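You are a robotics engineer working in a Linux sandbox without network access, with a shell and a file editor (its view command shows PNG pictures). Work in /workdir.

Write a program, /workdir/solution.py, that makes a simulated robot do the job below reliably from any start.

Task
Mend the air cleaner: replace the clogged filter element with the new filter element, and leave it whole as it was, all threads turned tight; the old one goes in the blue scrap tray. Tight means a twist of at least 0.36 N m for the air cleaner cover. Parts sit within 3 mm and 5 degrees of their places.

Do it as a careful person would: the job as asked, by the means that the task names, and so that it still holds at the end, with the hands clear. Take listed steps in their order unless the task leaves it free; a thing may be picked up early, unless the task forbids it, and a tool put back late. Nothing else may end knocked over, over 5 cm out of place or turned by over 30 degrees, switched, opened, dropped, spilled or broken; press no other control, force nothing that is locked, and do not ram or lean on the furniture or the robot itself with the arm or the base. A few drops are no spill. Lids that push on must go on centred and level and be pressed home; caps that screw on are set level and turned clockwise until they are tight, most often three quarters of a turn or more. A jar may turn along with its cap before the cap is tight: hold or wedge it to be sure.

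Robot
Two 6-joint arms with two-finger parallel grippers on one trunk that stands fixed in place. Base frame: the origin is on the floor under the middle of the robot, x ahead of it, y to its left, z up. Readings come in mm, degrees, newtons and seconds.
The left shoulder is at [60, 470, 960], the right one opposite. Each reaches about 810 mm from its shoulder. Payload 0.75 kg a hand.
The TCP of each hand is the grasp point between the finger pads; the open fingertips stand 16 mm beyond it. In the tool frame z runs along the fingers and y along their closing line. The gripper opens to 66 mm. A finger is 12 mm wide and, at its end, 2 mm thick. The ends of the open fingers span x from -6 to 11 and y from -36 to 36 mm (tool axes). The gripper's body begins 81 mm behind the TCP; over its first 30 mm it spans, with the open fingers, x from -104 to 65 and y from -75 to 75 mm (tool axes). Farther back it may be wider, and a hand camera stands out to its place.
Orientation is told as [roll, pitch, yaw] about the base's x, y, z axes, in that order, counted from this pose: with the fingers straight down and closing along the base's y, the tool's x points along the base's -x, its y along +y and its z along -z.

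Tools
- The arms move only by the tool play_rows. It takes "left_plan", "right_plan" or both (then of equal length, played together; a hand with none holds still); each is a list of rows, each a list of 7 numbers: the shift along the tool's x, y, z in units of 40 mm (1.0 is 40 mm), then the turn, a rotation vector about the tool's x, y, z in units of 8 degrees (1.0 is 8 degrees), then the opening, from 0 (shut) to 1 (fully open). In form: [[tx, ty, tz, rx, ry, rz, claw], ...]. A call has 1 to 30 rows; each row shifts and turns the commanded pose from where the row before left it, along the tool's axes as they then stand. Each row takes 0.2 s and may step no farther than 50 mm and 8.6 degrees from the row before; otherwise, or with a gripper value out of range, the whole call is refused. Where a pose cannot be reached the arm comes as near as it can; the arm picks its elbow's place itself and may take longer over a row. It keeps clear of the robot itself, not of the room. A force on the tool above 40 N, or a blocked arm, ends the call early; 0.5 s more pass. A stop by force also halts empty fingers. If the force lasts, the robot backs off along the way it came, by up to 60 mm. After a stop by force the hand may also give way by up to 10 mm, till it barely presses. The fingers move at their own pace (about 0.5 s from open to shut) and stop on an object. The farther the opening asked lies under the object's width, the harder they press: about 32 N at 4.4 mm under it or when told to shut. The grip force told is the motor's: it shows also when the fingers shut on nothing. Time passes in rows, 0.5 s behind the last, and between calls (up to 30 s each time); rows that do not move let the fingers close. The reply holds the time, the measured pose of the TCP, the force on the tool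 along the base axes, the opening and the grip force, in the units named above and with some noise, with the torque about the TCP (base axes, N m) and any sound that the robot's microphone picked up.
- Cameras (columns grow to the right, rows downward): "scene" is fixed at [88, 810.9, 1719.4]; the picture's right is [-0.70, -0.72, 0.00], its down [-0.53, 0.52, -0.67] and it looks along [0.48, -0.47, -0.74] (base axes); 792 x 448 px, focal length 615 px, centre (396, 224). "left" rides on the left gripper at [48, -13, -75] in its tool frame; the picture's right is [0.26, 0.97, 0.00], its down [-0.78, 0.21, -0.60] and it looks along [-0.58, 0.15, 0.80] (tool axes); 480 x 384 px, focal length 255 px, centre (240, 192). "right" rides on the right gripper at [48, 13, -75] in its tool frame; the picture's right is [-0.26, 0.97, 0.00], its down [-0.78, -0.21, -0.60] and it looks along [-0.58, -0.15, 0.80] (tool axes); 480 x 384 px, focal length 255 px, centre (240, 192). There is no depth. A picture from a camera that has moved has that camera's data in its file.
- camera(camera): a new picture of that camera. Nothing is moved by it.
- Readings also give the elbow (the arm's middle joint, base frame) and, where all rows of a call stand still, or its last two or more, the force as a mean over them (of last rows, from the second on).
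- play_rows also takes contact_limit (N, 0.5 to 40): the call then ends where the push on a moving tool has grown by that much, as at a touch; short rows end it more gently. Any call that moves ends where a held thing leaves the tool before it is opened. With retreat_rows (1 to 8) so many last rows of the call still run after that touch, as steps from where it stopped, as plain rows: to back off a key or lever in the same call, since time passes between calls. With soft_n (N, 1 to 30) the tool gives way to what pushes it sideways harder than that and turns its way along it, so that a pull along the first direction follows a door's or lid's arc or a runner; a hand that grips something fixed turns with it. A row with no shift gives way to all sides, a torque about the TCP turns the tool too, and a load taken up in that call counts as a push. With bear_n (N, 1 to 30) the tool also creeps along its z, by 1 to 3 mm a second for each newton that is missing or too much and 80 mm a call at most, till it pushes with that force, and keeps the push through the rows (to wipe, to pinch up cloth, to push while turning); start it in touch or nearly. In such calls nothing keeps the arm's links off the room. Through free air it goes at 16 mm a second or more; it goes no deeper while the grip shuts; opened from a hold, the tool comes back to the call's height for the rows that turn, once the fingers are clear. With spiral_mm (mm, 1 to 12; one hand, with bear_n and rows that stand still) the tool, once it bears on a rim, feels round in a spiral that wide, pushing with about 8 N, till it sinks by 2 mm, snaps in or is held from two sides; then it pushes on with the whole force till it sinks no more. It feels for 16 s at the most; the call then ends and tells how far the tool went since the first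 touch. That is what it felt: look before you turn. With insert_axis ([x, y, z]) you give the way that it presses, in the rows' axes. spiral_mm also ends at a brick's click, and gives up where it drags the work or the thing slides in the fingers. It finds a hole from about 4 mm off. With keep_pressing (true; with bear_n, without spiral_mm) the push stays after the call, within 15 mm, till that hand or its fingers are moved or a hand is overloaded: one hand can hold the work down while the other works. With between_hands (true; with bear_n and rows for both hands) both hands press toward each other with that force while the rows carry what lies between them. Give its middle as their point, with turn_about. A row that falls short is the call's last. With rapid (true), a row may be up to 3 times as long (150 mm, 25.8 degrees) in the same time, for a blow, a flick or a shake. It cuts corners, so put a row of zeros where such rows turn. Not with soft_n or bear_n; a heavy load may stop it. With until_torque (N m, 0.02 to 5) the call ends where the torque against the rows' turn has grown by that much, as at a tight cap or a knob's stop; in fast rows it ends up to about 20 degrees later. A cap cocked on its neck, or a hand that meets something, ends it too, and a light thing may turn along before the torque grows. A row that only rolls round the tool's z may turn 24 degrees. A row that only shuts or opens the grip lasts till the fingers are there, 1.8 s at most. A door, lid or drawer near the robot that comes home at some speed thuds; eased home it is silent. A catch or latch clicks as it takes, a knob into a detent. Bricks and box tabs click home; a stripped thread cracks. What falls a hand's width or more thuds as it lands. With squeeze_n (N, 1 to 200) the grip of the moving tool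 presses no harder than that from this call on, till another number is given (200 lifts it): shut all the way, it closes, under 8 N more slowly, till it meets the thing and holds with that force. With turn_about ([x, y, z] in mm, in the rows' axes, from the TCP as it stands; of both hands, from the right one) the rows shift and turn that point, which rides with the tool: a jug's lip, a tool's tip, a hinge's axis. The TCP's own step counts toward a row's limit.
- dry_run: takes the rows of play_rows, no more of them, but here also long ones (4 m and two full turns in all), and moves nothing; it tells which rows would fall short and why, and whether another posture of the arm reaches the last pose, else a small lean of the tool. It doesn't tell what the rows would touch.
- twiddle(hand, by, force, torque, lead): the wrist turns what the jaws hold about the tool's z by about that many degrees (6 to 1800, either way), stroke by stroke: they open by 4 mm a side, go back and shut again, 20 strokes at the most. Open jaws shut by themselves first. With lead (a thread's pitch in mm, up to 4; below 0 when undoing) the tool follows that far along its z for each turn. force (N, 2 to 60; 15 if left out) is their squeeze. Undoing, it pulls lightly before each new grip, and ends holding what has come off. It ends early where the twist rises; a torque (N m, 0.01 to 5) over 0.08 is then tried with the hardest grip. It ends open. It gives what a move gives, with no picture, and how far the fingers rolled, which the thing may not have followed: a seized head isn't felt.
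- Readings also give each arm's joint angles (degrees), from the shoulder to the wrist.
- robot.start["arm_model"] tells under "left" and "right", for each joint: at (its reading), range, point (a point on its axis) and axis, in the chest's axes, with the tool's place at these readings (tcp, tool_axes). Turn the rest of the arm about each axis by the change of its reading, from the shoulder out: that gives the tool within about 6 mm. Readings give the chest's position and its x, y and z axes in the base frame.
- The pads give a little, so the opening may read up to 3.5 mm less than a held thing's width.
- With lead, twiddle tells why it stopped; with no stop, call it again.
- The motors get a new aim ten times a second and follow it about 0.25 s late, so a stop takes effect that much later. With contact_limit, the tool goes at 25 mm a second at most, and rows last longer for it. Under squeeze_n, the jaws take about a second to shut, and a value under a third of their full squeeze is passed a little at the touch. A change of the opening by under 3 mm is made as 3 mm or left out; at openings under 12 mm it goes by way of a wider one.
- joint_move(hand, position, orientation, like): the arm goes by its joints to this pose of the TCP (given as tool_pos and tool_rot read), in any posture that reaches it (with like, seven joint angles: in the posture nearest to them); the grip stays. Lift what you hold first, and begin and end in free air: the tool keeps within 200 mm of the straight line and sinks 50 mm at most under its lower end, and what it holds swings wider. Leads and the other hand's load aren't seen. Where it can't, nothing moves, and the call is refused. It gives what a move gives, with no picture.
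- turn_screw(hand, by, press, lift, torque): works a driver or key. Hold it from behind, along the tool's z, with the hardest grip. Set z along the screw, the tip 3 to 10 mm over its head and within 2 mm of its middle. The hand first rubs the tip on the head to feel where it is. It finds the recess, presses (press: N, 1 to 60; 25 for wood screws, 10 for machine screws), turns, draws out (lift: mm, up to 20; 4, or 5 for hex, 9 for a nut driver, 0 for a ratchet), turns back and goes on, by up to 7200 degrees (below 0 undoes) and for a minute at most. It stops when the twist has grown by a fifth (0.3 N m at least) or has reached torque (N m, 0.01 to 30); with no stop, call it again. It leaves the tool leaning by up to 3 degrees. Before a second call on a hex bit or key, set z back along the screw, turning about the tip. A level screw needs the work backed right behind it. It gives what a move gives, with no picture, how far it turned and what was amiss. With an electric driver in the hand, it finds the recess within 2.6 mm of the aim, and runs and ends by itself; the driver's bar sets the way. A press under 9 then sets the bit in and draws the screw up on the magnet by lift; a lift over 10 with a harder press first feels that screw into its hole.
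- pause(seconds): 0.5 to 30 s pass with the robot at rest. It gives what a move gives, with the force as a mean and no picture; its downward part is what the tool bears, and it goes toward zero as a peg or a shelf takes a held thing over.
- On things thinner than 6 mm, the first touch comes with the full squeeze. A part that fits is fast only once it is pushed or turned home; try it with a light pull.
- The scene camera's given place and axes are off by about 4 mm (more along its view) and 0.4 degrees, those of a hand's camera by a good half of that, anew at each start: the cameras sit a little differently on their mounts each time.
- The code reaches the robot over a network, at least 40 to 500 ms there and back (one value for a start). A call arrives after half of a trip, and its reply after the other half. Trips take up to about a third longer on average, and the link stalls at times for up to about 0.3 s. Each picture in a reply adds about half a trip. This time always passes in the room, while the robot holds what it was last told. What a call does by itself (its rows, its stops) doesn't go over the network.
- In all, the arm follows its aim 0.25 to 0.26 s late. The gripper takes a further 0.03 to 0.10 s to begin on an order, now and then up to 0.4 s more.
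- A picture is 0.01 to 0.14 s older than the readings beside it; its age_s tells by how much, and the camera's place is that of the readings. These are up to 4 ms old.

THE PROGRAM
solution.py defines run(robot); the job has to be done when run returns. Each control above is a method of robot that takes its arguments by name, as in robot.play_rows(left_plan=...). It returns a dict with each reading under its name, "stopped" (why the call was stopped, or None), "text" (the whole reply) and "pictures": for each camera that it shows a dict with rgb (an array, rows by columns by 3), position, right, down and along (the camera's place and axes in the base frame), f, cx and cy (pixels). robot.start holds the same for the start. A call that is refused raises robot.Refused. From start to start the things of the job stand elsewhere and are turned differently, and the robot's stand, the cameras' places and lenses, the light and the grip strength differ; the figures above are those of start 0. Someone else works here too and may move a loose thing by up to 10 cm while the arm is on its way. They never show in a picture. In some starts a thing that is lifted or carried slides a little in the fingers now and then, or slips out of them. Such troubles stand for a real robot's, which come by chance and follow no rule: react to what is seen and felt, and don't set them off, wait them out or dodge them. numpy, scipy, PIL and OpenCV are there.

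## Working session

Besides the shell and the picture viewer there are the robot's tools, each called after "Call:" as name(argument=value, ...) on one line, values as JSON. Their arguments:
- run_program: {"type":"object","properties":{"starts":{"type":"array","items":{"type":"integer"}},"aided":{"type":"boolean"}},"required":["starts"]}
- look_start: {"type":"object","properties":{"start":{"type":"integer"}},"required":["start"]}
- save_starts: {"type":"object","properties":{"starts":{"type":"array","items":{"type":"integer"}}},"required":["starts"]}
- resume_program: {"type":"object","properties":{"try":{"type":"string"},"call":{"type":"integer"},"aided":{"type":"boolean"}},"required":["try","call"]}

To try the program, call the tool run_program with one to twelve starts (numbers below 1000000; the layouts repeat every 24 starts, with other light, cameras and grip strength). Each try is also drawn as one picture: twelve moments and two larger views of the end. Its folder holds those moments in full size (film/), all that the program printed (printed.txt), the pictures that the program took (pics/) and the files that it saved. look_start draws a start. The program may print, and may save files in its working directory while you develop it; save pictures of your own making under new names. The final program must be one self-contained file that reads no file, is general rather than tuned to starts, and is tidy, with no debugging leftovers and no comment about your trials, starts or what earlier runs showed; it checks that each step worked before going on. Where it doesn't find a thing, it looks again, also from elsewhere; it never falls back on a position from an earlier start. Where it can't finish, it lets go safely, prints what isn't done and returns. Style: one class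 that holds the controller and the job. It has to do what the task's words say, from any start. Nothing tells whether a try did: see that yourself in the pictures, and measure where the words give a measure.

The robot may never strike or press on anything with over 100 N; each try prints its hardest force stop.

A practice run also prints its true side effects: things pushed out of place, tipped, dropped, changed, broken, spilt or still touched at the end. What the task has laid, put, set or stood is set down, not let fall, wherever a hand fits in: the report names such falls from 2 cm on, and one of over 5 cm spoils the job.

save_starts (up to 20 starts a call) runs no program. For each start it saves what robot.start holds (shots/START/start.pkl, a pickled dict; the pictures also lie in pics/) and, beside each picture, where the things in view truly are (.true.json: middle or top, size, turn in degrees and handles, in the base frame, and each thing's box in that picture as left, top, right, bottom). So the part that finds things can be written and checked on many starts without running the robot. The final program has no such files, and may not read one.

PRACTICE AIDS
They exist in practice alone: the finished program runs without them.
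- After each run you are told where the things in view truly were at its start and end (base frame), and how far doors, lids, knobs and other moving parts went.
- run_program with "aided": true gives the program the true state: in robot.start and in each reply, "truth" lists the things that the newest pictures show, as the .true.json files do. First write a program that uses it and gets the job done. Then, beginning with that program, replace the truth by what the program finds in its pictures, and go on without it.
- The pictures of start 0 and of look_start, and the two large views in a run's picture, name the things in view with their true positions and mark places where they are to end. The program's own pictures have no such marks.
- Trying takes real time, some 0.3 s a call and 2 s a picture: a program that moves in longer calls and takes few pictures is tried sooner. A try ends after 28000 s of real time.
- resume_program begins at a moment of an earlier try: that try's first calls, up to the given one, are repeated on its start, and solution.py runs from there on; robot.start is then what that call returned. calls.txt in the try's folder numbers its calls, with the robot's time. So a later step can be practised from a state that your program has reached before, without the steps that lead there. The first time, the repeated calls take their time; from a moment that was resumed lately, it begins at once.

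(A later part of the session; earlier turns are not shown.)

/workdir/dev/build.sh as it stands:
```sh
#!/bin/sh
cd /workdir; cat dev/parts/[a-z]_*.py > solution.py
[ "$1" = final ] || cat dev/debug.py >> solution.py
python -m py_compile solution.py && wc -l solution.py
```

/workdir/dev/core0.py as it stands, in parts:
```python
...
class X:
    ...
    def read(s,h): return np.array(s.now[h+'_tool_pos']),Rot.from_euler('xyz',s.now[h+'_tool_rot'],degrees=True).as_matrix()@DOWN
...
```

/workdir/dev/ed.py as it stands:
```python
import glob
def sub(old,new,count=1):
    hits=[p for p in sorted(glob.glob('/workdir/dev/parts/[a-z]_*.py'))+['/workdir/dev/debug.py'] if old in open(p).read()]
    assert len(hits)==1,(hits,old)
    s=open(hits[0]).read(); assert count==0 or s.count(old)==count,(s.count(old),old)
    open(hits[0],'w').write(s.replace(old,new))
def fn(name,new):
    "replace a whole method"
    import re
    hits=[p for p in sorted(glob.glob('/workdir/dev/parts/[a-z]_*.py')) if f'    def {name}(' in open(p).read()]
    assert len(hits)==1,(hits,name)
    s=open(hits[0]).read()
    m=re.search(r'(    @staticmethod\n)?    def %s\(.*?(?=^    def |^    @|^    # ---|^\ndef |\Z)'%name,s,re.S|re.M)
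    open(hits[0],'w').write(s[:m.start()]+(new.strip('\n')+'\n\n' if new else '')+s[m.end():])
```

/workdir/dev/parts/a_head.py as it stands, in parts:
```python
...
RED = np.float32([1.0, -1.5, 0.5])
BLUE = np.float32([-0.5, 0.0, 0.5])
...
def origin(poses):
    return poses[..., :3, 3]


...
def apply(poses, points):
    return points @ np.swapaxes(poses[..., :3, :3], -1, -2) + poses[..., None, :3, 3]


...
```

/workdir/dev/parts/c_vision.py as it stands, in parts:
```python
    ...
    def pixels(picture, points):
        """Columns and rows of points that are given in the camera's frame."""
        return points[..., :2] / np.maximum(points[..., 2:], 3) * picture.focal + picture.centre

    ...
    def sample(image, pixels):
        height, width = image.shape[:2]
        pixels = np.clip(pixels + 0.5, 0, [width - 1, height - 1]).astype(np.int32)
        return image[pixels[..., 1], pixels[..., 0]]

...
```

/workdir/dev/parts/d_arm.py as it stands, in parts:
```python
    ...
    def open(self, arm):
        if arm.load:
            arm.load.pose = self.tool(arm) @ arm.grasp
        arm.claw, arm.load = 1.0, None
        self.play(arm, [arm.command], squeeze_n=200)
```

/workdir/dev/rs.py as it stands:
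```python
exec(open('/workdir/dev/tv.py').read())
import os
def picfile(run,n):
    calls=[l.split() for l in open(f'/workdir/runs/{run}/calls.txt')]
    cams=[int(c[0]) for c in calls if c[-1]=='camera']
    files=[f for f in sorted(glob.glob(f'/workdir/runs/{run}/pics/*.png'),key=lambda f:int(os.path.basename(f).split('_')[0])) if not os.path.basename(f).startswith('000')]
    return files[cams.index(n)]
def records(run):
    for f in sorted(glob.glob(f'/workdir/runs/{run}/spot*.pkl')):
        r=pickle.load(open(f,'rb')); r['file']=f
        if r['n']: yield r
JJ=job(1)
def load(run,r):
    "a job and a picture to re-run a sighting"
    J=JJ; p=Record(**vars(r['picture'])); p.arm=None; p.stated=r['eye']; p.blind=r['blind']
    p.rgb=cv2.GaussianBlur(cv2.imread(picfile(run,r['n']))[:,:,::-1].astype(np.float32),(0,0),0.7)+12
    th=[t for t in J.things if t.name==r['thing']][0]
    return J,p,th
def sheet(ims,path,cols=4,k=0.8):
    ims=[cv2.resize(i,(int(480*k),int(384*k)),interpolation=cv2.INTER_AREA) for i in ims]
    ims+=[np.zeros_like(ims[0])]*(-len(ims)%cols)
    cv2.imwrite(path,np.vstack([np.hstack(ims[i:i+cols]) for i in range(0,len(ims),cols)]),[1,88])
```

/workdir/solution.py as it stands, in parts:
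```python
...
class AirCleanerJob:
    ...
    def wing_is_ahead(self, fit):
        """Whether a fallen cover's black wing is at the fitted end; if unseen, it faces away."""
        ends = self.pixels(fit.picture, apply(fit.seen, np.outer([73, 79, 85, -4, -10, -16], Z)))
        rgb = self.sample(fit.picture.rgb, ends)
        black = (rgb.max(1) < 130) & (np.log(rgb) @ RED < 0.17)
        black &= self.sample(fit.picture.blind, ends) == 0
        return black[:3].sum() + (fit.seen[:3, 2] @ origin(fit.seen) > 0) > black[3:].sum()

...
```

```bash
cd /workdir/runs; sed -n 442,470p 029_start3/out.txt | cut -c1-230; echo; sed -n 194,228p 029_start16/out.txt | cut -c1-230; cat ../dev/t3.py
```

```text
  379 l travel/look_at/inspect/stand t487 [-32.3 427.2  62.2] err [-1.1 -3.7 -2.5 -0.9  0.8  0.2] trim [0. 0. 0.] j7 0 F [7.6, 0.7, -0.9] Tz 0.04 w 65.7 0.1
SEE 380 cover none
SEE 380 cover none
SEE 380 cover [-60.7 446.9 -73. ] top [-38.6 384.7 -71.2] tilt [ 19.2 -54. ] yaw -18 m 0.97 s 0.51 sd [ 0.6  1.1  1.5 13.5  0.9  1.8]
PLAN relay left cost 8 grasp [ 0.  0. 88.] [ 0.9  0.  -0.5] to [ -73.   465.5 -113. ] [0. 0. 1.]
  381 l travel/approach/pick/stand t494 [ -7.7 328.3   3.6] err [-2.1 -1.8  0.5 -0.6  0.1  0.8] trim [0. 0. 0.] j7 44 F [-7.9, 3.2, 1.7] Tz 0.04 w 65.7 0.0
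SEE 382 cover [-59.2 445.6 -71.5] top [-35.9 384.  -75. ] tilt [ 20.2 -53.5] yaw 37 m 1.00 s 0.59 sd [0.3 0.6 1.  2.2 9.3 1.8]
  383 l slide/approach/pick/stand t496 [ -5.5 330.8  -3.2] err [ 3.  -1.3  3.2 -0.6 -0.2  0. ] trim [1.4 1.3 0. ] j7 42 F [1.5, -0.8, 2.3] Tz 0.09 w 65.7 0.1
  384 l slide/approach/pick/stand t497 [-11.3 333.5 -14.3] err [ 0.2 -0.7  1.3 -0.1  0.1 -0.2] trim [-0.7  2.2 -2.2] j7 39 F [1.2, 0.8, 2.0] Tz 0.1 w 65.7 0.0
  385 l slide/approach/pick/stand t498 [-13.8 335.6 -23.5] err [ 0.6 -0.7  1.5 -0.1  0.1  0.1] trim [-0.8  2.7 -2.2] j7 36 F [1.1, -0.5, 3.6] Tz 0.1 w 65.7 0.0
  386 l slide/approach/pick/stand t499 [-17.4 337.6 -33.4] err [-0.1 -0.7  0.9 -0.1 -0.  -0.2] trim [-1.2  3.1 -2.2] j7 33 F [0.8, -0.9, 3.4] Tz 0.1 w 65.7 0.1
SEE 387 cover [-59.2 444.9 -70.7] top [-35.6 383.4 -74.8] tilt [ 20.5 -53.4] yaw 40 m 1.00 s 0.60 sd [0.3 0.4 0.7 1.5 5.8 0.8]
  388 l slide/approach/pick/stand t500 [-19.6 341.1 -40.3] err [-0.6 -1.3  1.  -0.1 -0.1 -0.3] trim [-1.1  3.7 -2.2] j7 32 F [1.7, -0.8, 2.4] Tz 0.09 w 65.7 0.0
  389 l slide/approach/pick/stand t501 [-20.  344.8 -46.3] err [ 0.8 -1.7  2.  -0.1 -0.3 -0.1] trim [-0.7  4.6 -2.2] j7 32 F [0.5, -0.7, 3.0] Tz 0.1 w 65.7 0.0
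  390 l slide/approach/pick/stand t502 [-22.7 350.1 -54.7] err [-0.1 -0.5  0.5  0.4 -0.2 -0.3] trim [-1.3  5.8 -2.2] j7 31 F [1.3, -0.5, 2.7] Tz 0.12 w 65.7 0.1
  391 l slide/approach/pick/stand t503 [-24.  353.9 -61.6] err [ 0.3 -0.8  0.6  0.3  0.2  0. ] trim [-1.2  6.2 -2.2] j7 31 F [2.1, -0.8, 3.4] Tz 0.03 w 65.7 0.0
  392 l slide/approach/pick/stand t504 [-26.5 359.5 -68.2] err [-0.5  0.7  1.  -0.1 -0.1 -0. ] trim [-1.4  6.7 -2.2] j7 31 F [1.6, -1.3, 2.7] Tz 0.1 w 65.7 0.1
  393 l slide/approach/pick/stand t505 [-27.6 363.3 -74.8] err [ 0.1  0.3  1.3 -0.3 -0.2 -0.1] trim [-1.1  6.3 -2.2] j7 31 F [1.8, -1.5, 2.8] Tz 0.11 w 65.7 0.1
  394 l shut/pick/stand t506 [-28.3 363.4 -75.4] err [-0.6  0.5  0.7 -0.2 -0.2  0.2] trim [-1.1  6.3 -2.2] j7 30 F [0.3, -0.7, 2.2] Tz 0.01 w 0.0 20.1
  395 l open/let_go/pick/stand t508 [-28.2 364.3 -75.6] err [-0.5  1.4  0.6 -0.1 -0.1  0.1] trim [-1.1  6.3 -2.2] j7 30 F [2.0, -1.5, 1.9] Tz 0.1 w 65.7 0.1
  396 l settle/let_go/pick/stand t508 [-31.8 366.7 -73.5] err [-4.   3.8 -7.9  0.6  0.9  0.2] trim [-0.7  5.3 -2.2] j7 31 F [6.3, -2.2, -7.2] Tz -0.08 w 65.7 0.0
  397 l settle/let_go/pick/stand t510 [-31.1 366.1 -69.6] err [-3.4  3.2 -4.1  0.7  1.1  0.3] trim [2.1 2.6 3.4] j7 31 F [-0.5, 0.4, -5.6] Tz -0.09 w 65.7 0.0
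  398 l settle/let_go/pick/stand t510 [-29.9 363.2 -66.1] err [-2.1  0.3 -0.5  0.3  0.6  0.1] trim [4.4 0.4 6.2] j7 31 F [2.1, -1.0, -5.5] Tz 0.05 w 65.7 0.1
  399 l slide/let_go/pick/stand t512 [-23.5 354.6 -53.4] err [ 0.7 -0.2 -1.2 -0.2  0.2  0.2] trim [6.  0.2 6.2] j7 32 F [0.3, 0.0, -6.4] Tz -0.12 w 65.7 0.2
  400 l slide/let_go/pick/stand t513 [-20.2 347.1 -39.8] err [ 0.5  0.4 -0.9 -0.  -0.3 -0.1] trim [5.5 0.3 6.2] j7 32 F [1.0, 0.5, -6.1] Tz -0.08 w 65.7 0.2
  401 l slide/let_go/pick/stand t514 [-15.4 338.5 -25.8] err [ 1.7 -0.  -0.2 -0.2 -0.2  0. ] trim [5.1 0.  6.2] j7 33 F [-0.5, -0.2, -4.0] Tz -0.09 w 65.7 0.1
PLAN relay left cost 10 grasp [ 0.  0. 88.] [ 0.9  0.  -0.5] to [ -73.   465.5 -113. ] [0. 0. 1.]
  402 l travel/approach/pick/stand t518 [-10.7 318.1  -6.1] err [-1.7 -1.7 -0.7 -0.2  0.1  0.2] trim [0. 0. 0.] j7 33 F [-5.1, 2.7, -0.7] Tz -0.1 w 65.7 0.0
SEE 403 cover [-59.  444.7 -70.7] top [-35.3 383.3 -75.7] tilt [ 20.6 -53.3] yaw 40 m 1.00 s 0.59 sd [0.4 0.6 1.1 1.7 6.1 0.9]

SEE 173 cover none
SEE 173 cover none
SEE 173 cover none
SEE 173 cover none
  174 r travel/look_at/inspect/stand t268 [ -79.  -531.1  250.1] err [-1.2 -1.3 -6.8  1.5  0.7  0.1] trim [0. 0. 0.] j7 -1 F [-1.6, 1.2, -5.2] Tz 0.0 w 66.1 0.0
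  175 l travel/look_at/inspect/stand t274 [ -77.4 -149.1   35. ] err [-1.5  0.3 -0.   0.4 -0.1 -0.2] trim [0. 0. 0.] j7 -0 F [-4.9, 12.1, 1.6] Tz 0.01 w 66.1 0.0
SEE 176 cover none
SEE 176 cover none
SEE 176 cover [ -62.  -291.1  -71. ] top [ -21.1 -239.4  -72.8] tilt [35.5 44.9] yaw -59 m 1.00 s 0.96 sd [0.2 0.6 1.7 4.7 0.7 1.9]
PLAN relay right cost 10 grasp [ 0.  0. 88.] [ 1.   0.  -0.1] to [  -5.  -429.8 -113. ] [0. 0. 1.]
  177 l travel/approach/pick/stand t284 [-76.1 551.4 250. ] err [ 1.7  1.2 -6.9 -1.3 -0.   0.1] trim [0. 0. 0.] j7 1 F [5.8, 1.9, 3.0] Tz 0.02 w 66.1 0.0
  178 r travel/approach/pick/stand t288 [ -22.3 -197.7    9.2] err [-4.8 -0.4  1.9  0.4  0.2  0.2] trim [0. 0. 0.] j7 8 F [-4.8, -5.2, 0.4] Tz -0.07 w 66.1 0.0
SEE 179 cover [ -62.1 -293.6  -69.8] top [ -24.  -239.9  -73.9] tilt [33.1 46.6] yaw -75 m 1.00 s 0.44 sd [ 0.4  0.7  1.6  4.6 12.   7. ]
  180 r slide/approach/pick/stand t290 [ -17.9 -198.9    0.5] err [-0.5  0.7  2.1  0.  -0.  -0.1] trim [3.4 0.3 0. ] j7 8 F [-5.7, -6.2, 0.7] Tz -0.01 w 66.1 0.0
  181 r slide/approach/pick/stand t291 [ -15.5 -197.9   -6.8] err [ 1.7  3.9  3.7  0.3 -0.3 -0. ] trim [ 3.8 -0.2 -1.5] j7 7 F [-1.5, -1.1, 3.7] Tz -0.09 w 66.1 0.0
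  182 r slide/approach/pick/stand t292 [ -15.4 -202.1  -16.9] err [ 1.8  1.9  2.4  0.4 -0.2  0.1] trim [ 2.5 -2.9 -4. ] j7 7 F [0.2, 1.3, 4.2] Tz -0.07 w 66.1 0.0
  183 r slide/approach/pick/stand t293 [ -17.1 -204.7  -29. ] err [ 0.   1.5 -0.8  0.2  0.1 -0.2] trim [ 1.3 -4.2 -5.7] j7 7 F [1.2, 1.6, 3.0] Tz -0.15 w 66.1 0.1
  184 r settle/approach/pick/stand t294 [ -17.  -205.1  -29.6] err [ 0.1  1.1 -1.4  0.2  0.1 -0.2] trim [ 1.3 -5.3 -5.7] j7 7 F [1.9, 2.1, 2.8] Tz -0.15 w 66.1 0.3
SEE 185 cover [ -61.2 -293.1  -71.3] top [ -24.1 -238.5  -71.4] tilt [32.2 47.4] yaw -36 m 1.00 s 0.51 sd [0.3 0.7 1.2 2.6 8.5 4. ]
  186 r slide/approach/pick/stand t296 [ -16.2 -208.2  -35.4] err [-0.   0.3 -0.1 -0.   0.2  0.3] trim [ 1.2 -6.  -5.7] j7 7 F [1.8, 2.5, 3.0] Tz -0.11 w 66.1 0.0
  187 r slide/approach/pick/stand t297 [ -14.5 -209.8  -43.4] err [ 0.9  1.2 -0.8 -0.2  0.1  0. ] trim [ 1.2 -6.2 -5.7] j7 8 F [1.1, 2.9, 3.3] Tz -0.14 w 66.1 0.1
  188 r slide/approach/pick/stand t298 [ -14.6 -213.9  -51.1] err [-0.2 -0.6 -1.3 -0.  -0.1  0.1] trim [ 0.6 -7.  -5.7] j7 8 F [1.9, 2.1, 3.0] Tz -0.14 w 66.1 0.0
  189 r slide/approach/pick/stand t299 [ -13.7 -215.9  -58.1] err [-0.2 -0.2 -1.   0.2 -0.2  0.2] trim [ 0.7 -6.6 -5.7] j7 9 F [1.1, 1.9, 4.1] Tz -0.1 w 66.1 0.1
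  190 r slide/approach/pick/stand t301 [ -12.8 -217.9  -65. ] err [-0.1  0.1 -0.8 -0.1  0.   0.1] trim [ 0.9 -6.4 -5.7] j7 9 F [0.0, 2.6, 3.9] Tz -0.13 w 66.1 0.0
  191 r slide/approach/pick/stand t302 [ -11.6 -220.3  -71.9] err [ 0.1  0.1 -0.4 -0.3 -0.1 -0.2] trim [ 1.  -6.5 -5.7] j7 10 F [0.1, 2.0, 3.1] Tz -0.08 w 66.1 0.0
  192 r shut/pick/stand t303 [ -12.  -222.2  -73.9] err [-0.3 -1.8 -2.4 -0.3 -0.1 -0.2] trim [ 1.  -6.5 -5.7] j7 11 F [1.7, 1.1, 2.4] Tz -0.14 w 0.0 22.9
  193 r open/let_go/pick/stand t304 [ -12.4 -222.5  -74.2] err [-0.7 -2.1 -2.7 -0.2  0.2 -0.1] trim [ 1.  -6.5 -5.7] j7 10 F [-1.6, -0.2, 1.0] Tz 0.13 w 66.1 0.0
  194 r settle/let_go/pick/stand t306 [ -14.  -224.5  -74. ] err [-2.3 -4.1 -9.8 -0.8  0.6 -0.1] trim [ 1.5 -5.  -5.7] j7 10 F [2.2, 1.4, -4.8] Tz 0.06 w 66.1 0.1
  195 r settle/let_go/pick/stand t307 [ -14.1 -224.2  -70.1] err [-2.4 -3.8 -5.9 -0.8  0.5 -0.1] trim [ 3.1 -2.1  1.1] j7 10 F [-1.3, -1.0, -6.4] Tz 0.08 w 66.1 0.1
  196 r settle/let_go/pick/stand t308 [ -12.1 -221.3  -66.2] err [-0.4 -0.9 -2.  -0.5  0.2 -0.2] trim [4.7 0.5 5.3] j7 10 F [0.2, -1.3, -6.3] Tz 0.11 w 66.1 0.1
  197 r slide/let_go/pick/stand t309 [ -14.3 -217.4  -50. ] err [ 0.  -1.4 -1.  -0.4  0.1 -0.2] trim [5.  1.2 6.7] j7 9 F [-0.3, -0.3, -6.7] Tz 0.11 w 66.1 0.0
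  198 r slide/let_go/pick/stand t310 [ -16.7 -211.2  -34.1] err [ 0.3  0.5 -0.2  0.1 -0.   0. ] trim [5.  2.1 6.7] j7 8 F [0.2, -1.0, -6.1] Tz 0.11 w 66.1 0.0
  199 r slide/let_go/pick/stand t312 [ -18.4 -207.5  -20.3] err [ 1.2 -0.2 -1.6  0.1  0.  -0.1] trim [4.7 1.8 6.7] j7 8 F [0.3, -1.2, -5.7] Tz 0.1 w 66.1 0.2
PLAN relay right cost 9 grasp [ 0.  0. 88.] [ 1.   0.  -0.1] to [  -5.  -429.8 -113. ] [0. 0. 1.]
  200 r travel/approach/pick/stand t316 [ -17.7 -206.    14.3] err [-6.3  0.9  1.9  0.5 -0.2 -0.1] trim [0. 0. 0.] j7 -8 F [-2.9, -2.8, 1.7] Tz 0.02 w 66.1 0.0
exec(open('/workdir/dev/rs.py').read())
ims=[]
for a in sys.argv[1:]:
    run,ns=a.split(':'); R=list(records(run))
    for n in map(int,ns.split(',')):
        rs=[r for r in R if r['n']==n]; good=[r for r in rs if r['seen'] is not None]
        if not rs:
            im=cv2.imread(picfile(run,n))
        else:
            r=(good or rs)[0]; J,p,th=load(run,r)
            im=draw(J,p,[(th,r['seen'])] if good else [])
        cv2.putText(im,f"{run[4:]} {n}",(5,20),0,.7,(0,255,255),2); ims.append(im)
sheet(ims,'/workdir/dev/a.jpg',min(3,len(ims)) if len(ims)!=4 else 2,0.75)
```

```bash
cd /workdir/dev; python t3.py 029_start3:380,382,387 029_start16:176,179,185 && echo ok
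```

```text
ok
```

View /workdir/dev/a.jpg

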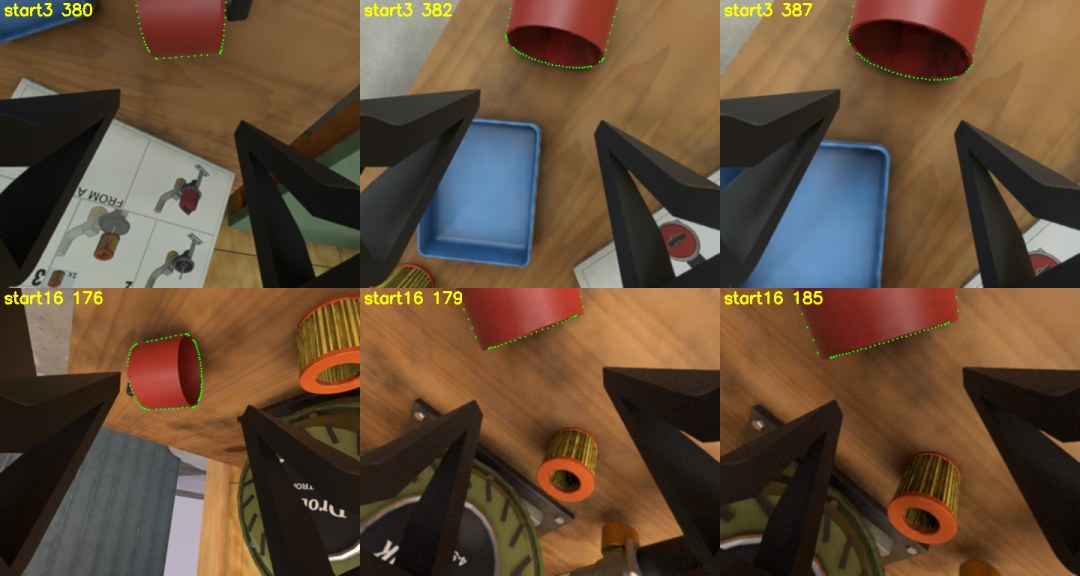

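```bash
cd /workdir/dev; cat rs.py | head -50; cat > t9.py <<'E'
exec(open('/workdir/dev/rs.py').read())
import glob
np.set_printoptions(precision=2,suppress=True,linewidth=200)
for run in sys.argv[1:]:
    k=0
    for r in records(run):
        if r['seen'] is None or r['thing']!='cover': continue
        P=r['eye']@r['seen']
        if P[2,2]>0.5: continue
        J,p,th=load(run,r)
        ends=J.pixels(p, apply(r['seen'], np.outer([73,79,85,-4,-10,-16],Z)))
        rgb=J.sample(p.rgb,ends); b=J.sample(p.blind,ends)
        print(run,r['n'],'max',rgb.max(1).round(),'red',np.log(rgb)@RED,'blue',np.log(rgb)@BLUE,'blind',b,int(r['seen'][:3,2]@origin(r['seen'])))
        k+=1
        if k>5: break
E
python t9.py 029_start3 029_start16 029_start12 029_start17 028_start10 028_start12 028_start13
```

```text
exec(open('/workdir/dev/tv.py').read())
import os
def picfile(run,n):
    calls=[l.split() for l in open(f'/workdir/runs/{run}/calls.txt')]
    cams=[int(c[0]) for c in calls if c[-1]=='camera']
    files=[f for f in sorted(glob.glob(f'/workdir/runs/{run}/pics/*.png'),key=lambda f:int(os.path.basename(f).split('_')[0])) if not os.path.basename(f).startswith('000')]
    return files[cams.index(n)]
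def records(run):
    for f in sorted(glob.glob(f'/workdir/runs/{run}/spot*.pkl')):
        r=pickle.load(open(f,'rb')); r['file']=f
        if r['n']: yield r
JJ=job(1)
def load(run,r):
    "a job and a picture to re-run a sighting"
    J=JJ; p=Record(**vars(r['picture'])); p.arm=None; p.stated=r['eye']; p.blind=r['blind']
    p.rgb=cv2.GaussianBlur(cv2.imread(picfile(run,r['n']))[:,:,::-1].astype(np.float32),(0,0),0.7)+12
    th=[t for t in J.things if t.name==r['thing']][0]
    return J,p,th
def sheet(ims,path,cols=4,k=0.8):
    ims=[cv2.resize(i,(int(480*k),int(384*k)),interpolation=cv2.INTER_AREA) for i in ims]
    ims+=[np.zeros_like(ims[0])]*(-len(ims)%cols)
    cv2.imwrite(path,np.vstack([np.hstack(ims[i:i+cols]) for i in range(0,len(ims),cols)]),[1,88])
029_start3 190 max [ 83.  86.  86. 105. 104. 109.] red [0.06 0.08 0.07 0.8  0.7  0.37] blue [-0.31 -0.32 -0.34 -0.48 -0.44 -0.26] blind [0 0 0 0 0 0] -94
029_start3 190 max [122. 122. 122. 104. 142. 167.] red [ 0.8   0.8   0.82  0.74 -0.05 -0.05] blue [-0.48 -0.48 -0.48 -0.43 -0.01 -0.01] blind [0 0 0 0 0 0] 59
029_start3 192 max [59. 74. 72. 45. 60. 73.] red [0.67 0.43 0.43 0.93 0.86 0.9 ] blue [-0.48 -0.33 -0.32 -0.56 -0.58 -0.59] blind [0 0 0 0 0 0] 142
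029_start3 196 max [49. 68. 68. 46. 37. 55.] red [0.87 0.49 0.46 0.83 0.79 0.91] blue [-0.56 -0.41 -0.4  -0.58 -0.48 -0.58] blind [0 0 0 0 0 0] 122
029_start3 218 max [51. 51. 52. 52. 51. 51.] red [0.07 0.09 0.11 0.69 0.69 0.67] blue [-0.26 -0.27 -0.26 -0.56 -0.58 -0.54] blind [1 1 1 0 0 0] 91
029_start3 224 max [55. 58. 77. 46. 51. 52.] red [0.09 0.1  0.13 0.66 0.65 0.63] blue [-0.39 -0.39 -0.34 -0.53 -0.55 -0.55] blind [1 1 1 0 0 0] 90
029_start16 151 max [18. 16. 24. 68. 60. 54.] red [0.09 0.03 0.16 0.24 0.34 0.47] blue [-0.11 -0.11 -0.09 -0.21 -0.26 -0.38] blind [0 1 1 0 0 0] -166
029_start16 159 max [22. 19. 23. 81. 80. 82.] red [0.14 0.15 0.11 0.19 0.22 0.25] blue [-0.15 -0.11 -0.17 -0.18 -0.17 -0.19] blind [0 0 0 0 0 0] -167
029_start16 176 max [122. 112. 121. 194. 195. 194.] red [0.66 0.14 0.15 0.69 0.69 0.69] blue [-0.45 -0.5  -0.48 -0.43 -0.44 -0.44] blind [0 0 0 0 0 0] -127
029_start16 179 max [102. 114. 120. 157. 153. 146.] red [0.16 0.12 0.13 0.87 0.85 0.87] blue [-0.38 -0.38 -0.38 -0.59 -0.59 -0.57] blind [0 0 0 1 1 1] -60
029_start16 185 max [ 88.  97. 115. 141. 145. 135.] red [0.18 0.17 0.14 0.93 0.85 0.92] blue [-0.4  -0.38 -0.39 -0.59 -0.59 -0.6 ] blind [0 0 0 1 1 1] -68
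029_start16 201 max [123. 135. 140. 171. 163. 156.] red [0.13 0.15 0.17 0.83 0.88 0.86] blue [-0.35 -0.37 -0.36 -0.55 -0.59 -0.57] blind [0 0 0 1 1 1] -60
029_start12 157 max [ 44.  44.  39.  92. 103. 122.] red [0.02 0.02 0.01 0.26 0.45 0.69] blue [ 0.01  0.02  0.02 -0.15 -0.25 -0.4 ] blind [0 0 0 0 0 0] -168
029_start12 164 max [ 40.  37.  36.  94. 103. 110.] red [0.   0.02 0.04 0.26 0.5  0.72] blue [ 0.02  0.01 -0.   -0.13 -0.26 -0.42] blind [0 0 0 0 0 0] -168
029_start12 181 max [ 94. 118. 122. 190. 192. 188.] red [0.13 0.14 0.15 0.51 0.51 0.53] blue [-0.37 -0.39 -0.39 -0.25 -0.24 -0.26] blind [0 0 0 0 0 0] -99
029_start12 183 max [223. 223. 221. 102. 118. 120.] red [0.78 0.78 0.79 0.84 0.89 0.85] blue [-0.47 -0.47 -0.48 -0.47 -0.49 -0.45] blind [1 1 1 0 0 0] 102
029_start12 185 max [ 62.  65.  65. 209. 214. 223.] red [0.13 0.14 0.06 0.72 0.72 0.71] blue [-0.13 -0.12 -0.13 -0.41 -0.4  -0.39] blind [0 0 0 1 1 1] -177
029_start12 193 max [ 52.  55.  61. 214. 215. 216.] red [0.12 0.11 0.07 0.71 0.7  0.7 ] blue [-0.14 -0.13 -0.13 -0.36 -0.36 -0.35] blind [0 0 0 1 1 1] -140
029_start17 177 max [161. 166. 167. 123. 125. 132.] red [0.82 0.86 0.83 0.87 0.82 0.13] blue [-0.51 -0.51 -0.52 -0.46 -0.45 -0.3 ] blind [0 0 0 0 0 0] 86
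029_start17 179 max [ 75.  67.  63. 238. 238. 240.] red [0.07 0.09 0.05 0.48 0.47 0.48] blue [-0.11 -0.12 -0.14 -0.22 -0.22 -0.22] blind [0 0 0 0 0 0] -156
029_start17 184 max [ 68.  67.  61. 224. 228. 228.] red [0.09 0.1  0.07 0.45 0.44 0.45] blue [-0.11 -0.09 -0.13 -0.21 -0.21 -0.21] blind [0 0 0 0 0 0] -148
029_start17 292 max [56. 64. 72. 59. 69. 79.] red [-0.02  0.   -0.01  0.37  0.47  0.63] blue [ 0.04  0.04  0.06 -0.25 -0.27 -0.33] blind [0 0 0 0 0 0] -162
029_start17 299 max [70. 75. 81. 70. 78. 87.] red [ 0.   -0.03  0.01  0.47  0.62  0.68] blue [ 0.05  0.07  0.04 -0.35 -0.37 -0.38] blind [0 0 0 0 0 0] -162
029_start17 321 max [ 82.  47.  47. 147. 126. 122.] red [-0.    0.15  0.09  0.71  0.13  0.11] blue [ 0.04 -0.1  -0.12 -0.37 -0.36 -0.36] blind [0 0 0 0 0 0] -48
028_start10 143 max [ 38.  39.  47. 104. 110. 114.] red [0.05 0.04 0.04 0.71 0.73 0.73] blue [-0.06 -0.05 -0.03 -0.44 -0.45 -0.44] blind [0 0 0 0 0 0] -173
028_start10 150 max [ 52.  49.  57. 109. 113. 116.] red [0.02 0.05 0.02 0.65 0.66 0.66] blue [-0.04 -0.05 -0.04 -0.39 -0.41 -0.4 ] blind [0 0 0 0 0 0] -173
028_start10 166 max [192.  70.  65. 129. 145. 155.] red [0.63 0.56 0.14 0.18 0.17 0.16] blue [-0.32 -0.42 -0.14 -0.39 -0.39 -0.38] blind [0 0 0 0 0 0] 0
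028_start10 170 max [178.  66.  79. 139. 159. 169.] red [0.74 0.13 0.1  0.18 0.17 0.17] blue [-0.47 -0.12 -0.09 -0.4  -0.39 -0.38] blind [0 0 0 0 0 0] -18
028_start10 174 max [182.  63.  72. 133. 151. 160.] red [0.81 0.11 0.09 0.18 0.18 0.17] blue [-0.49 -0.1  -0.08 -0.39 -0.39 -0.38] blind [0 0 0 0 0 0] -19
028_start10 176 max [ 32.  44.  51. 164. 172. 173.] red [0.11 0.12 0.11 0.73 0.74 0.79] blue [-0.14 -0.14 -0.12 -0.43 -0.45 -0.47] blind [0 0 0 1 1 1] -78
028_start12 186 max [165. 165. 166.  82.  97. 124.] red [0.88 0.88 0.87 0.85 0.83 0.87] blue [-0.53 -0.53 -0.54 -0.52 -0.49 -0.49] blind [0 0 0 0 0 0] 122
028_start12 188 max [191. 190. 191. 119. 163. 163.] red [0.86 0.85 0.84 0.77 0.75 0.14] blue [-0.51 -0.51 -0.51 -0.42 -0.44 -0.35] blind [0 0 1 0 0 0] 68
028_start12 193 max [183. 182. 182. 121. 152. 166.] red [0.86 0.88 0.87 0.76 0.25 0.11] blue [-0.52 -0.52 -0.53 -0.41 -0.34 -0.33] blind [0 0 0 0 1 1] 51
028_start12 231 max [ 57.  63.  64. 185. 186. 185.] red [0.07 0.08 0.07 0.79 0.79 0.78] blue [-0.06 -0.06 -0.05 -0.42 -0.42 -0.42] blind [0 0 0 0 0 0] -128
028_start12 233 max [166.  73.  77. 172. 165. 158.] red [0.75 0.02 0.02 0.6  0.61 0.68] blue [-0.45  0.01  0.01 -0.28 -0.3  -0.33] blind [0 0 0 1 1 1] -37
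028_start12 237 max [145.  78.  83. 169. 164. 152.] red [0.72 0.02 0.02 0.64 0.67 0.74] blue [-0.43  0.02  0.02 -0.3  -0.34 -0.36] blind [0 0 0 1 1 1] -41
```

```bash
cd /workdir/dev; cat > e.py <<'E'
from ed import *
sub("""        black = (rgb.max(1) < 130) & (np.log(rgb) @ RED < 0.17)
""","""        black = (rgb.max(1) < 110) & (np.log(rgb) @ RED < 0.17) & (np.log(rgb) @ BLUE > -0.2)
""")
E
PYTHONPATH=. python e.py && ./build.sh && cat topple2_dbg.py >> ../solution.py; grep -n "black = " ../solution.py
```

```text
1392 solution.py
822:        black = (rgb.max(1) < 110) & (np.log(rgb) @ RED < 0.17) & (np.log(rgb) @ BLUE > -0.2)
```

Call:
run_program(starts=[3,16])

```text
start 3: the program ran to its end; ended at 509 s after 417 calls; force stops 0; side effects: none; picture: runs/030_start3/film.png
truly, at the start (base frame, mm): new filter element middle [384.0, 112.0, 771.0], turned 146.0 degrees; air cleaner cover middle [420.0, 40.0, 900.0], turned -90.0 degrees; intake scrap top [389.0, 274.0, 744.0], turned -60.0 degrees; blue scrap tray middle [389.0, 274.0, 755.0], turned -60.0 degrees
truly, at the end (base frame, mm): new filter element middle [384.0, 112.0, 771.0], turned 146.0 degrees; air cleaner cover middle [410.0, 505.0, 784.0], turned -178.0 degrees; intake scrap top [389.0, 274.0, 744.0], turned -60.0 degrees
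laid 244.0
  seen [ 33.5 410.4 -76. ] [-0.5  0.9  0. ]
  stood 351.3
laid 394.8
  seen [ 31.3 399.3 -76.6] [-0.4  0.9 -0. ]
  stood 506.1
Done: the new element is in, the cover tight, the old element in the tray.

start 16: the program ran to its end; ended at 575 s after 411 calls; force stops 0; side effects: none; picture: runs/030_start16/film.png
truly, at the start (base frame, mm): new filter element middle [429.0, -142.0, 771.0], turned -25.0 degrees; air cleaner cover middle [370.0, -10.0, 900.0], turned -90.0 degrees; intake scrap top [403.0, 185.0, 744.0], turned -116.0 degrees; blue scrap tray middle [403.0, 185.0, 755.0], turned -116.0 degrees
truly, at the end (base frame, mm): new filter element middle [429.0, -142.0, 771.0], turned -25.0 degrees; air cleaner cover middle [349.0, -319.0, 784.0], turned -122.0 degrees; clogged filter element middle [370.0, -10.0, 883.0], turned -90.0 degrees; intake scrap top [403.0, 185.0, 744.0], turned -116.0 degrees
laid 264.4
  seen [ -27.4 -233.8  -74.8] [ 0.3 -1.   0. ]
  stood 390.2
laid 448.3
  seen [ -34.6 -230.5  -75.2] [ 0.5 -0.8  0. ]
  stood 571.5
Done: the new element is in, the cover tight, the old element in the tray.
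```

```bash
cd /workdir/dev; awk 'length>100 {print FILENAME": "FNR}' parts/*.py; ./build.sh final; python -m pyflakes ../solution.py 2>&1 | head; python - <<'E'
import re,ast
src=open('/workdir/solution.py').read()
t=ast.parse(src)
names=[n.name for n in ast.walk(t) if isinstance(n,ast.FunctionDef)]
names+=[x.id for n in t.body if isinstance(n,ast.Assign) for tg in n.targets for x in ast.walk(tg) if isinstance(x,ast.Name)]
for n in names:
    if len(re.findall(r'\b'+n+r'\b',src))<2: print('unused',n)
E
grep -n -i -E "start [0-9]|trial|debug|earlier|practice|truth" ../solution.py; ./build.sh; cat sum.sh
```

```text
1331 solution.py
python3.13: No module named pyflakes
unused __init__
unused OPENING
1392 solution.py
#!/bin/sh
for r in "$@"; do echo "== $r"; grep -E "^(PLAN|STEP|TRAY moved True|LAG|TOUCH|HOLD)" $r/out.txt | sed -E 's/ from \[.*//; s/^LAG (\[[^]]*\]).*/LAG \1/; s/ +/ /g; s/ element//; s/HOLD True/H/; s/change/d/' | tr '\n' ';' | cut -c1-1500; echo; done
```

Call:
run_program(starts=[126,127,128,129,131,133,134,135,138,140,141,143])

```text
start 126: the program ran to its end; ended at 581 s after 351 calls; force stops 0; side effects: none; picture: runs/031_start126/film.png
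truly, at the start (base frame, mm): new filter element middle [364.0, -118.0, 771.0], turned -116.0 degrees; air cleaner cover middle [320.0, 90.0, 900.0], turned -90.0 degrees; intake scrap top [439.0, 373.0, 744.0], turned -65.0 degrees
truly, at the end (base frame, mm): air cleaner cover middle [320.0, 90.0, 900.0], turned 88.0 degrees; clogged filter element middle [442.0, 374.0, 775.0], turned 166.0 degrees; intake scrap top [439.0, 373.0, 744.0], turned -65.0 degrees; blue scrap tray middle [439.0, 373.0, 755.0], turned -65.0 degrees
Done: the new element is in, the cover tight, the old element in the tray.

start 127: the program ran to its end; ended at 547 s after 376 calls; force stops 0; side effects: none; picture: runs/031_start127/film.png
truly, at the start (base frame, mm): new filter element middle [353.0, -155.0, 771.0], turned -7.0 degrees; air cleaner cover middle [370.0, 90.0, 900.0], turned -90.0 degrees; intake scrap top [400.0, 235.0, 744.0], turned -122.0 degrees; blue scrap tray middle [400.0, 235.0, 755.0], turned -122.0 degrees
truly, at the end (base frame, mm): air cleaner cover middle [370.0, 90.0, 900.0], turned 87.0 degrees; clogged filter element middle [400.0, 233.0, 775.0], turned -85.0 degrees; intake scrap top [400.0, 235.0, 744.0], turned -122.0 degrees
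Done: the new element is in, the cover tight, the old element in the tray.

start 128: the program ran to its end; ended at 489 s after 365 calls; force stops 0; side effects: none; picture: runs/031_start128/film.png
truly, at the start (base frame, mm): new filter element middle [358.0, -148.0, 771.0], turned -43.0 degrees; air cleaner cover middle [370.0, 40.0, 900.0], turned -90.0 degrees; intake scrap top [389.0, 248.0, 744.0], turned -60.0 degrees; blue scrap tray middle [389.0, 248.0, 755.0], turned -60.0 degrees
truly, at the end (base frame, mm): air cleaner cover middle [370.0, 40.0, 900.0], turned 87.0 degrees; clogged filter element middle [389.0, 245.0, 775.0], turned -138.0 degrees; intake scrap top [389.0, 248.0, 744.0], turned -60.0 degrees
Done: the new element is in, the cover tight, the old element in the tray.

start 129: the program ran to its end; ended at 623 s after 363 calls; force stops 0; side effects: none; picture: runs/031_start129/film.png
truly, at the start (base frame, mm): new filter element middle [276.0, -174.0, 771.0], turned 22.0 degrees; air cleaner cover middle [370.0, 40.0, 900.0], turned -90.0 degrees; intake scrap top [383.0, 253.0, 744.0], turned -52.0 degrees; blue scrap tray middle [383.0, 253.0, 755.0], turned -52.0 degrees
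truly, at the end (base frame, mm): air cleaner cover middle [370.0, 40.0, 900.0], turned 87.0 degrees; clogged filter element middle [382.0, 251.0, 775.0], turned -138.0 degrees; intake scrap top [383.0, 253.0, 744.0], turned -52.0 degrees
Done: the new element is in, the cover tight, the old element in the tray.

start 131: the program ran to its end; ended at 600 s after 357 calls; force stops 0; side effects: none; picture: runs/031_start131/film.png
truly, at the start (base frame, mm): new filter element middle [409.0, -143.0, 771.0], turned 45.0 degrees; air cleaner cover middle [370.0, 40.0, 900.0], turned -90.0 degrees; intake scrap top [383.0, 236.0, 744.0], turned -118.0 degrees; blue scrap tray middle [383.0, 236.0, 755.0], turned -118.0 degrees
truly, at the end (base frame, mm): air cleaner cover middle [370.0, 40.0, 900.0], turned 87.0 degrees; clogged filter element middle [383.0, 236.0, 775.0], turned 54.0 degrees; intake scrap top [383.0, 236.0, 744.0], turned -118.0 degrees
Done: the new element is in, the cover tight, the old element in the tray.

start 133: the program ran to its end; ended at 481 s after 349 calls; force stops 0; side effects: none; picture: runs/031_start133/film.png
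truly, at the start (base frame, mm): new filter element middle [393.0, -170.0, 771.0], turned -32.0 degrees; air cleaner cover middle [370.0, 140.0, 900.0], turned -90.0 degrees; intake scrap top [330.0, 339.0, 744.0], turned -98.0 degrees; blue scrap tray middle [330.0, 339.0, 755.0], turned -98.0 degrees; air cleaner leaflet middle [648.0, 448.0, 873.0], turned -106.0 degrees
truly, at the end (base frame, mm): air cleaner cover middle [370.0, 140.0, 900.0], turned 87.0 degrees; clogged filter element middle [331.0, 338.0, 775.0], turned -126.0 degrees; intake scrap top [330.0, 339.0, 744.0], turned -98.0 degrees; blue scrap tray middle [330.0, 339.0, 755.0], turned -98.0 degrees
Done: the new element is in, the cover tight, the old element in the tray.

start 134: the program ran to its end; ended at 632 s after 427 calls; force stops 0; side effects: none; picture: runs/031_start134/film.png
truly, at the start (base frame, mm): new filter element middle [481.0, -295.0, 771.0], turned -92.0 degrees; air cleaner cover middle [420.0, 40.0, 900.0], turned -90.0 degrees; intake scrap top [411.0, 164.0, 744.0], turned -97.0 degrees; blue scrap tray middle [411.0, 164.0, 755.0], turned -97.0 degrees
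truly, at the end (base frame, mm): air cleaner cover middle [420.0, 40.0, 900.0], turned 87.0 degrees; clogged filter element middle [412.0, 164.0, 775.0], turned -90.0 degrees; intake scrap top [411.0, 164.0, 744.0], turned -97.0 degrees
Done: the new element is in, the cover tight, the old element in the tray.

start 135: the program ran to its end; ended at 520 s after 358 calls; force stops 0; side effects: none; picture: runs/031_start135/film.png
truly, at the start (base frame, mm): new filter element middle [321.0, -202.0, 771.0], turned -87.0 degrees; air cleaner cover middle [370.0, 40.0, 900.0], turned -90.0 degrees; intake scrap top [455.0, 179.0, 744.0], turned -53.0 degrees; blue scrap tray middle [455.0, 179.0, 755.0], turned -53.0 degrees
truly, at the end (base frame, mm): air cleaner cover middle [370.0, 40.0, 900.0], turned 87.0 degrees; clogged filter element middle [454.0, 178.0, 775.0], turned -90.0 degrees; intake scrap top [455.0, 179.0, 744.0], turned -53.0 degrees
Done: the new element is in, the cover tight, the old element in the tray.

start 138: the program ran to its end; ended at 574 s after 424 calls; force stops 0; side effects: none; picture: runs/031_start138/film.png
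truly, at the start (base frame, mm): new filter element middle [425.0, -124.0, 771.0], turned -33.0 degrees; air cleaner cover middle [370.0, 40.0, 900.0], turned -90.0 degrees; intake scrap top [356.0, 314.0, 744.0], turned -96.0 degrees; blue scrap tray middle [356.0, 314.0, 755.0], turned -96.0 degrees
truly, at the end (base frame, mm): air cleaner cover middle [370.0, 40.0, 900.0], turned 88.0 degrees; clogged filter element middle [359.0, 315.0, 775.0], turned 42.0 degrees; intake scrap top [356.0, 314.0, 744.0], turned -96.0 degrees; air cleaner leaflet middle [567.0, 419.0, 873.0], turned -92.0 degrees; blue scrap tray middle [356.0, 314.0, 755.0], turned -96.0 degrees
Setback: the clogged element slipped out of the left hand.
Setback: the cover slipped out of the left hand.
Done: the new element is in, the cover tight, the old element in the tray.

start 140: the program ran to its end; ended at 580 s after 341 calls; force stops 0; side effects: none; picture: runs/031_start140/film.png
truly, at the start (base frame, mm): new filter element middle [455.0, -138.0, 771.0], turned -119.0 degrees; air cleaner cover middle [420.0, 140.0, 900.0], turned -90.0 degrees; intake scrap top [390.0, 310.0, 744.0], turned -58.0 degrees; blue scrap tray middle [390.0, 310.0, 755.0], turned -58.0 degrees
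truly, at the end (base frame, mm): air cleaner cover middle [420.0, 140.0, 900.0], turned 87.0 degrees; clogged filter element middle [389.0, 309.0, 775.0], turned -125.0 degrees; intake scrap top [390.0, 310.0, 744.0], turned -58.0 degrees; blue scrap tray middle [390.0, 310.0, 755.0], turned -58.0 degrees
Done: the new element is in, the cover tight, the old element in the tray.

start 141: the program ran to its end; ended at 640 s after 332 calls; force stops 0; side effects: intake cover is still touched; picture: runs/031_start141/film.png
truly, at the start (base frame, mm): new filter element middle [419.0, -215.0, 771.0], turned 26.0 degrees; air cleaner cover middle [420.0, 40.0, 900.0], turned -90.0 degrees; intake scrap top [381.0, 212.0, 744.0], turned -78.0 degrees; blue scrap tray middle [381.0, 212.0, 755.0], turned -78.0 degrees
truly, at the end (base frame, mm): new filter element middle [420.0, 41.0, 883.0], turned 50.0 degrees; air cleaner cover middle [232.0, 380.0, 775.0], turned 169.0 degrees; clogged filter element middle [383.0, 210.0, 775.0], turned -114.0 degrees; intake scrap top [381.0, 212.0, 744.0], turned -78.0 degrees
Setback: the cover slipped out of the left hand.
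Setback: no hand can get at the cover.
Setback: no hand can get at the cover.
Setback: no hand can get at the cover.
Setback: no hand can get at the cover.
Setback: no hand can get at the cover.
Setback: no hand can get at the cover.
Setback: no hand can get at the cover.
Setback: no hand can get at the cover.
Setback: no hand can get at the cover.
Not done: put cover on, scrap old element

start 143: the program ran to its end; ended at 576 s after 415 calls; force stops 0; side effects: none; picture: runs/031_start143/film.png
truly, at the start (base frame, mm): new filter element middle [315.0, -122.0, 771.0], turned 34.0 degrees; air cleaner cover middle [370.0, 40.0, 900.0], turned -90.0 degrees; intake scrap top [372.0, 256.0, 744.0], turned -96.0 degrees; blue scrap tray middle [372.0, 256.0, 755.0], turned -96.0 degrees
truly, at the end (base frame, mm): air cleaner cover middle [370.0, 40.0, 900.0], turned -93.0 degrees; clogged filter element middle [373.0, 258.0, 775.0], turned 43.0 degrees; air cleaner leaflet middle [622.0, 428.0, 873.0], turned -102.0 degrees
Setback: the cover slipped out of the left hand.
Setback: the new element slipped out of the right hand.
Done: the new element is in, the cover tight, the old element in the tray.
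```

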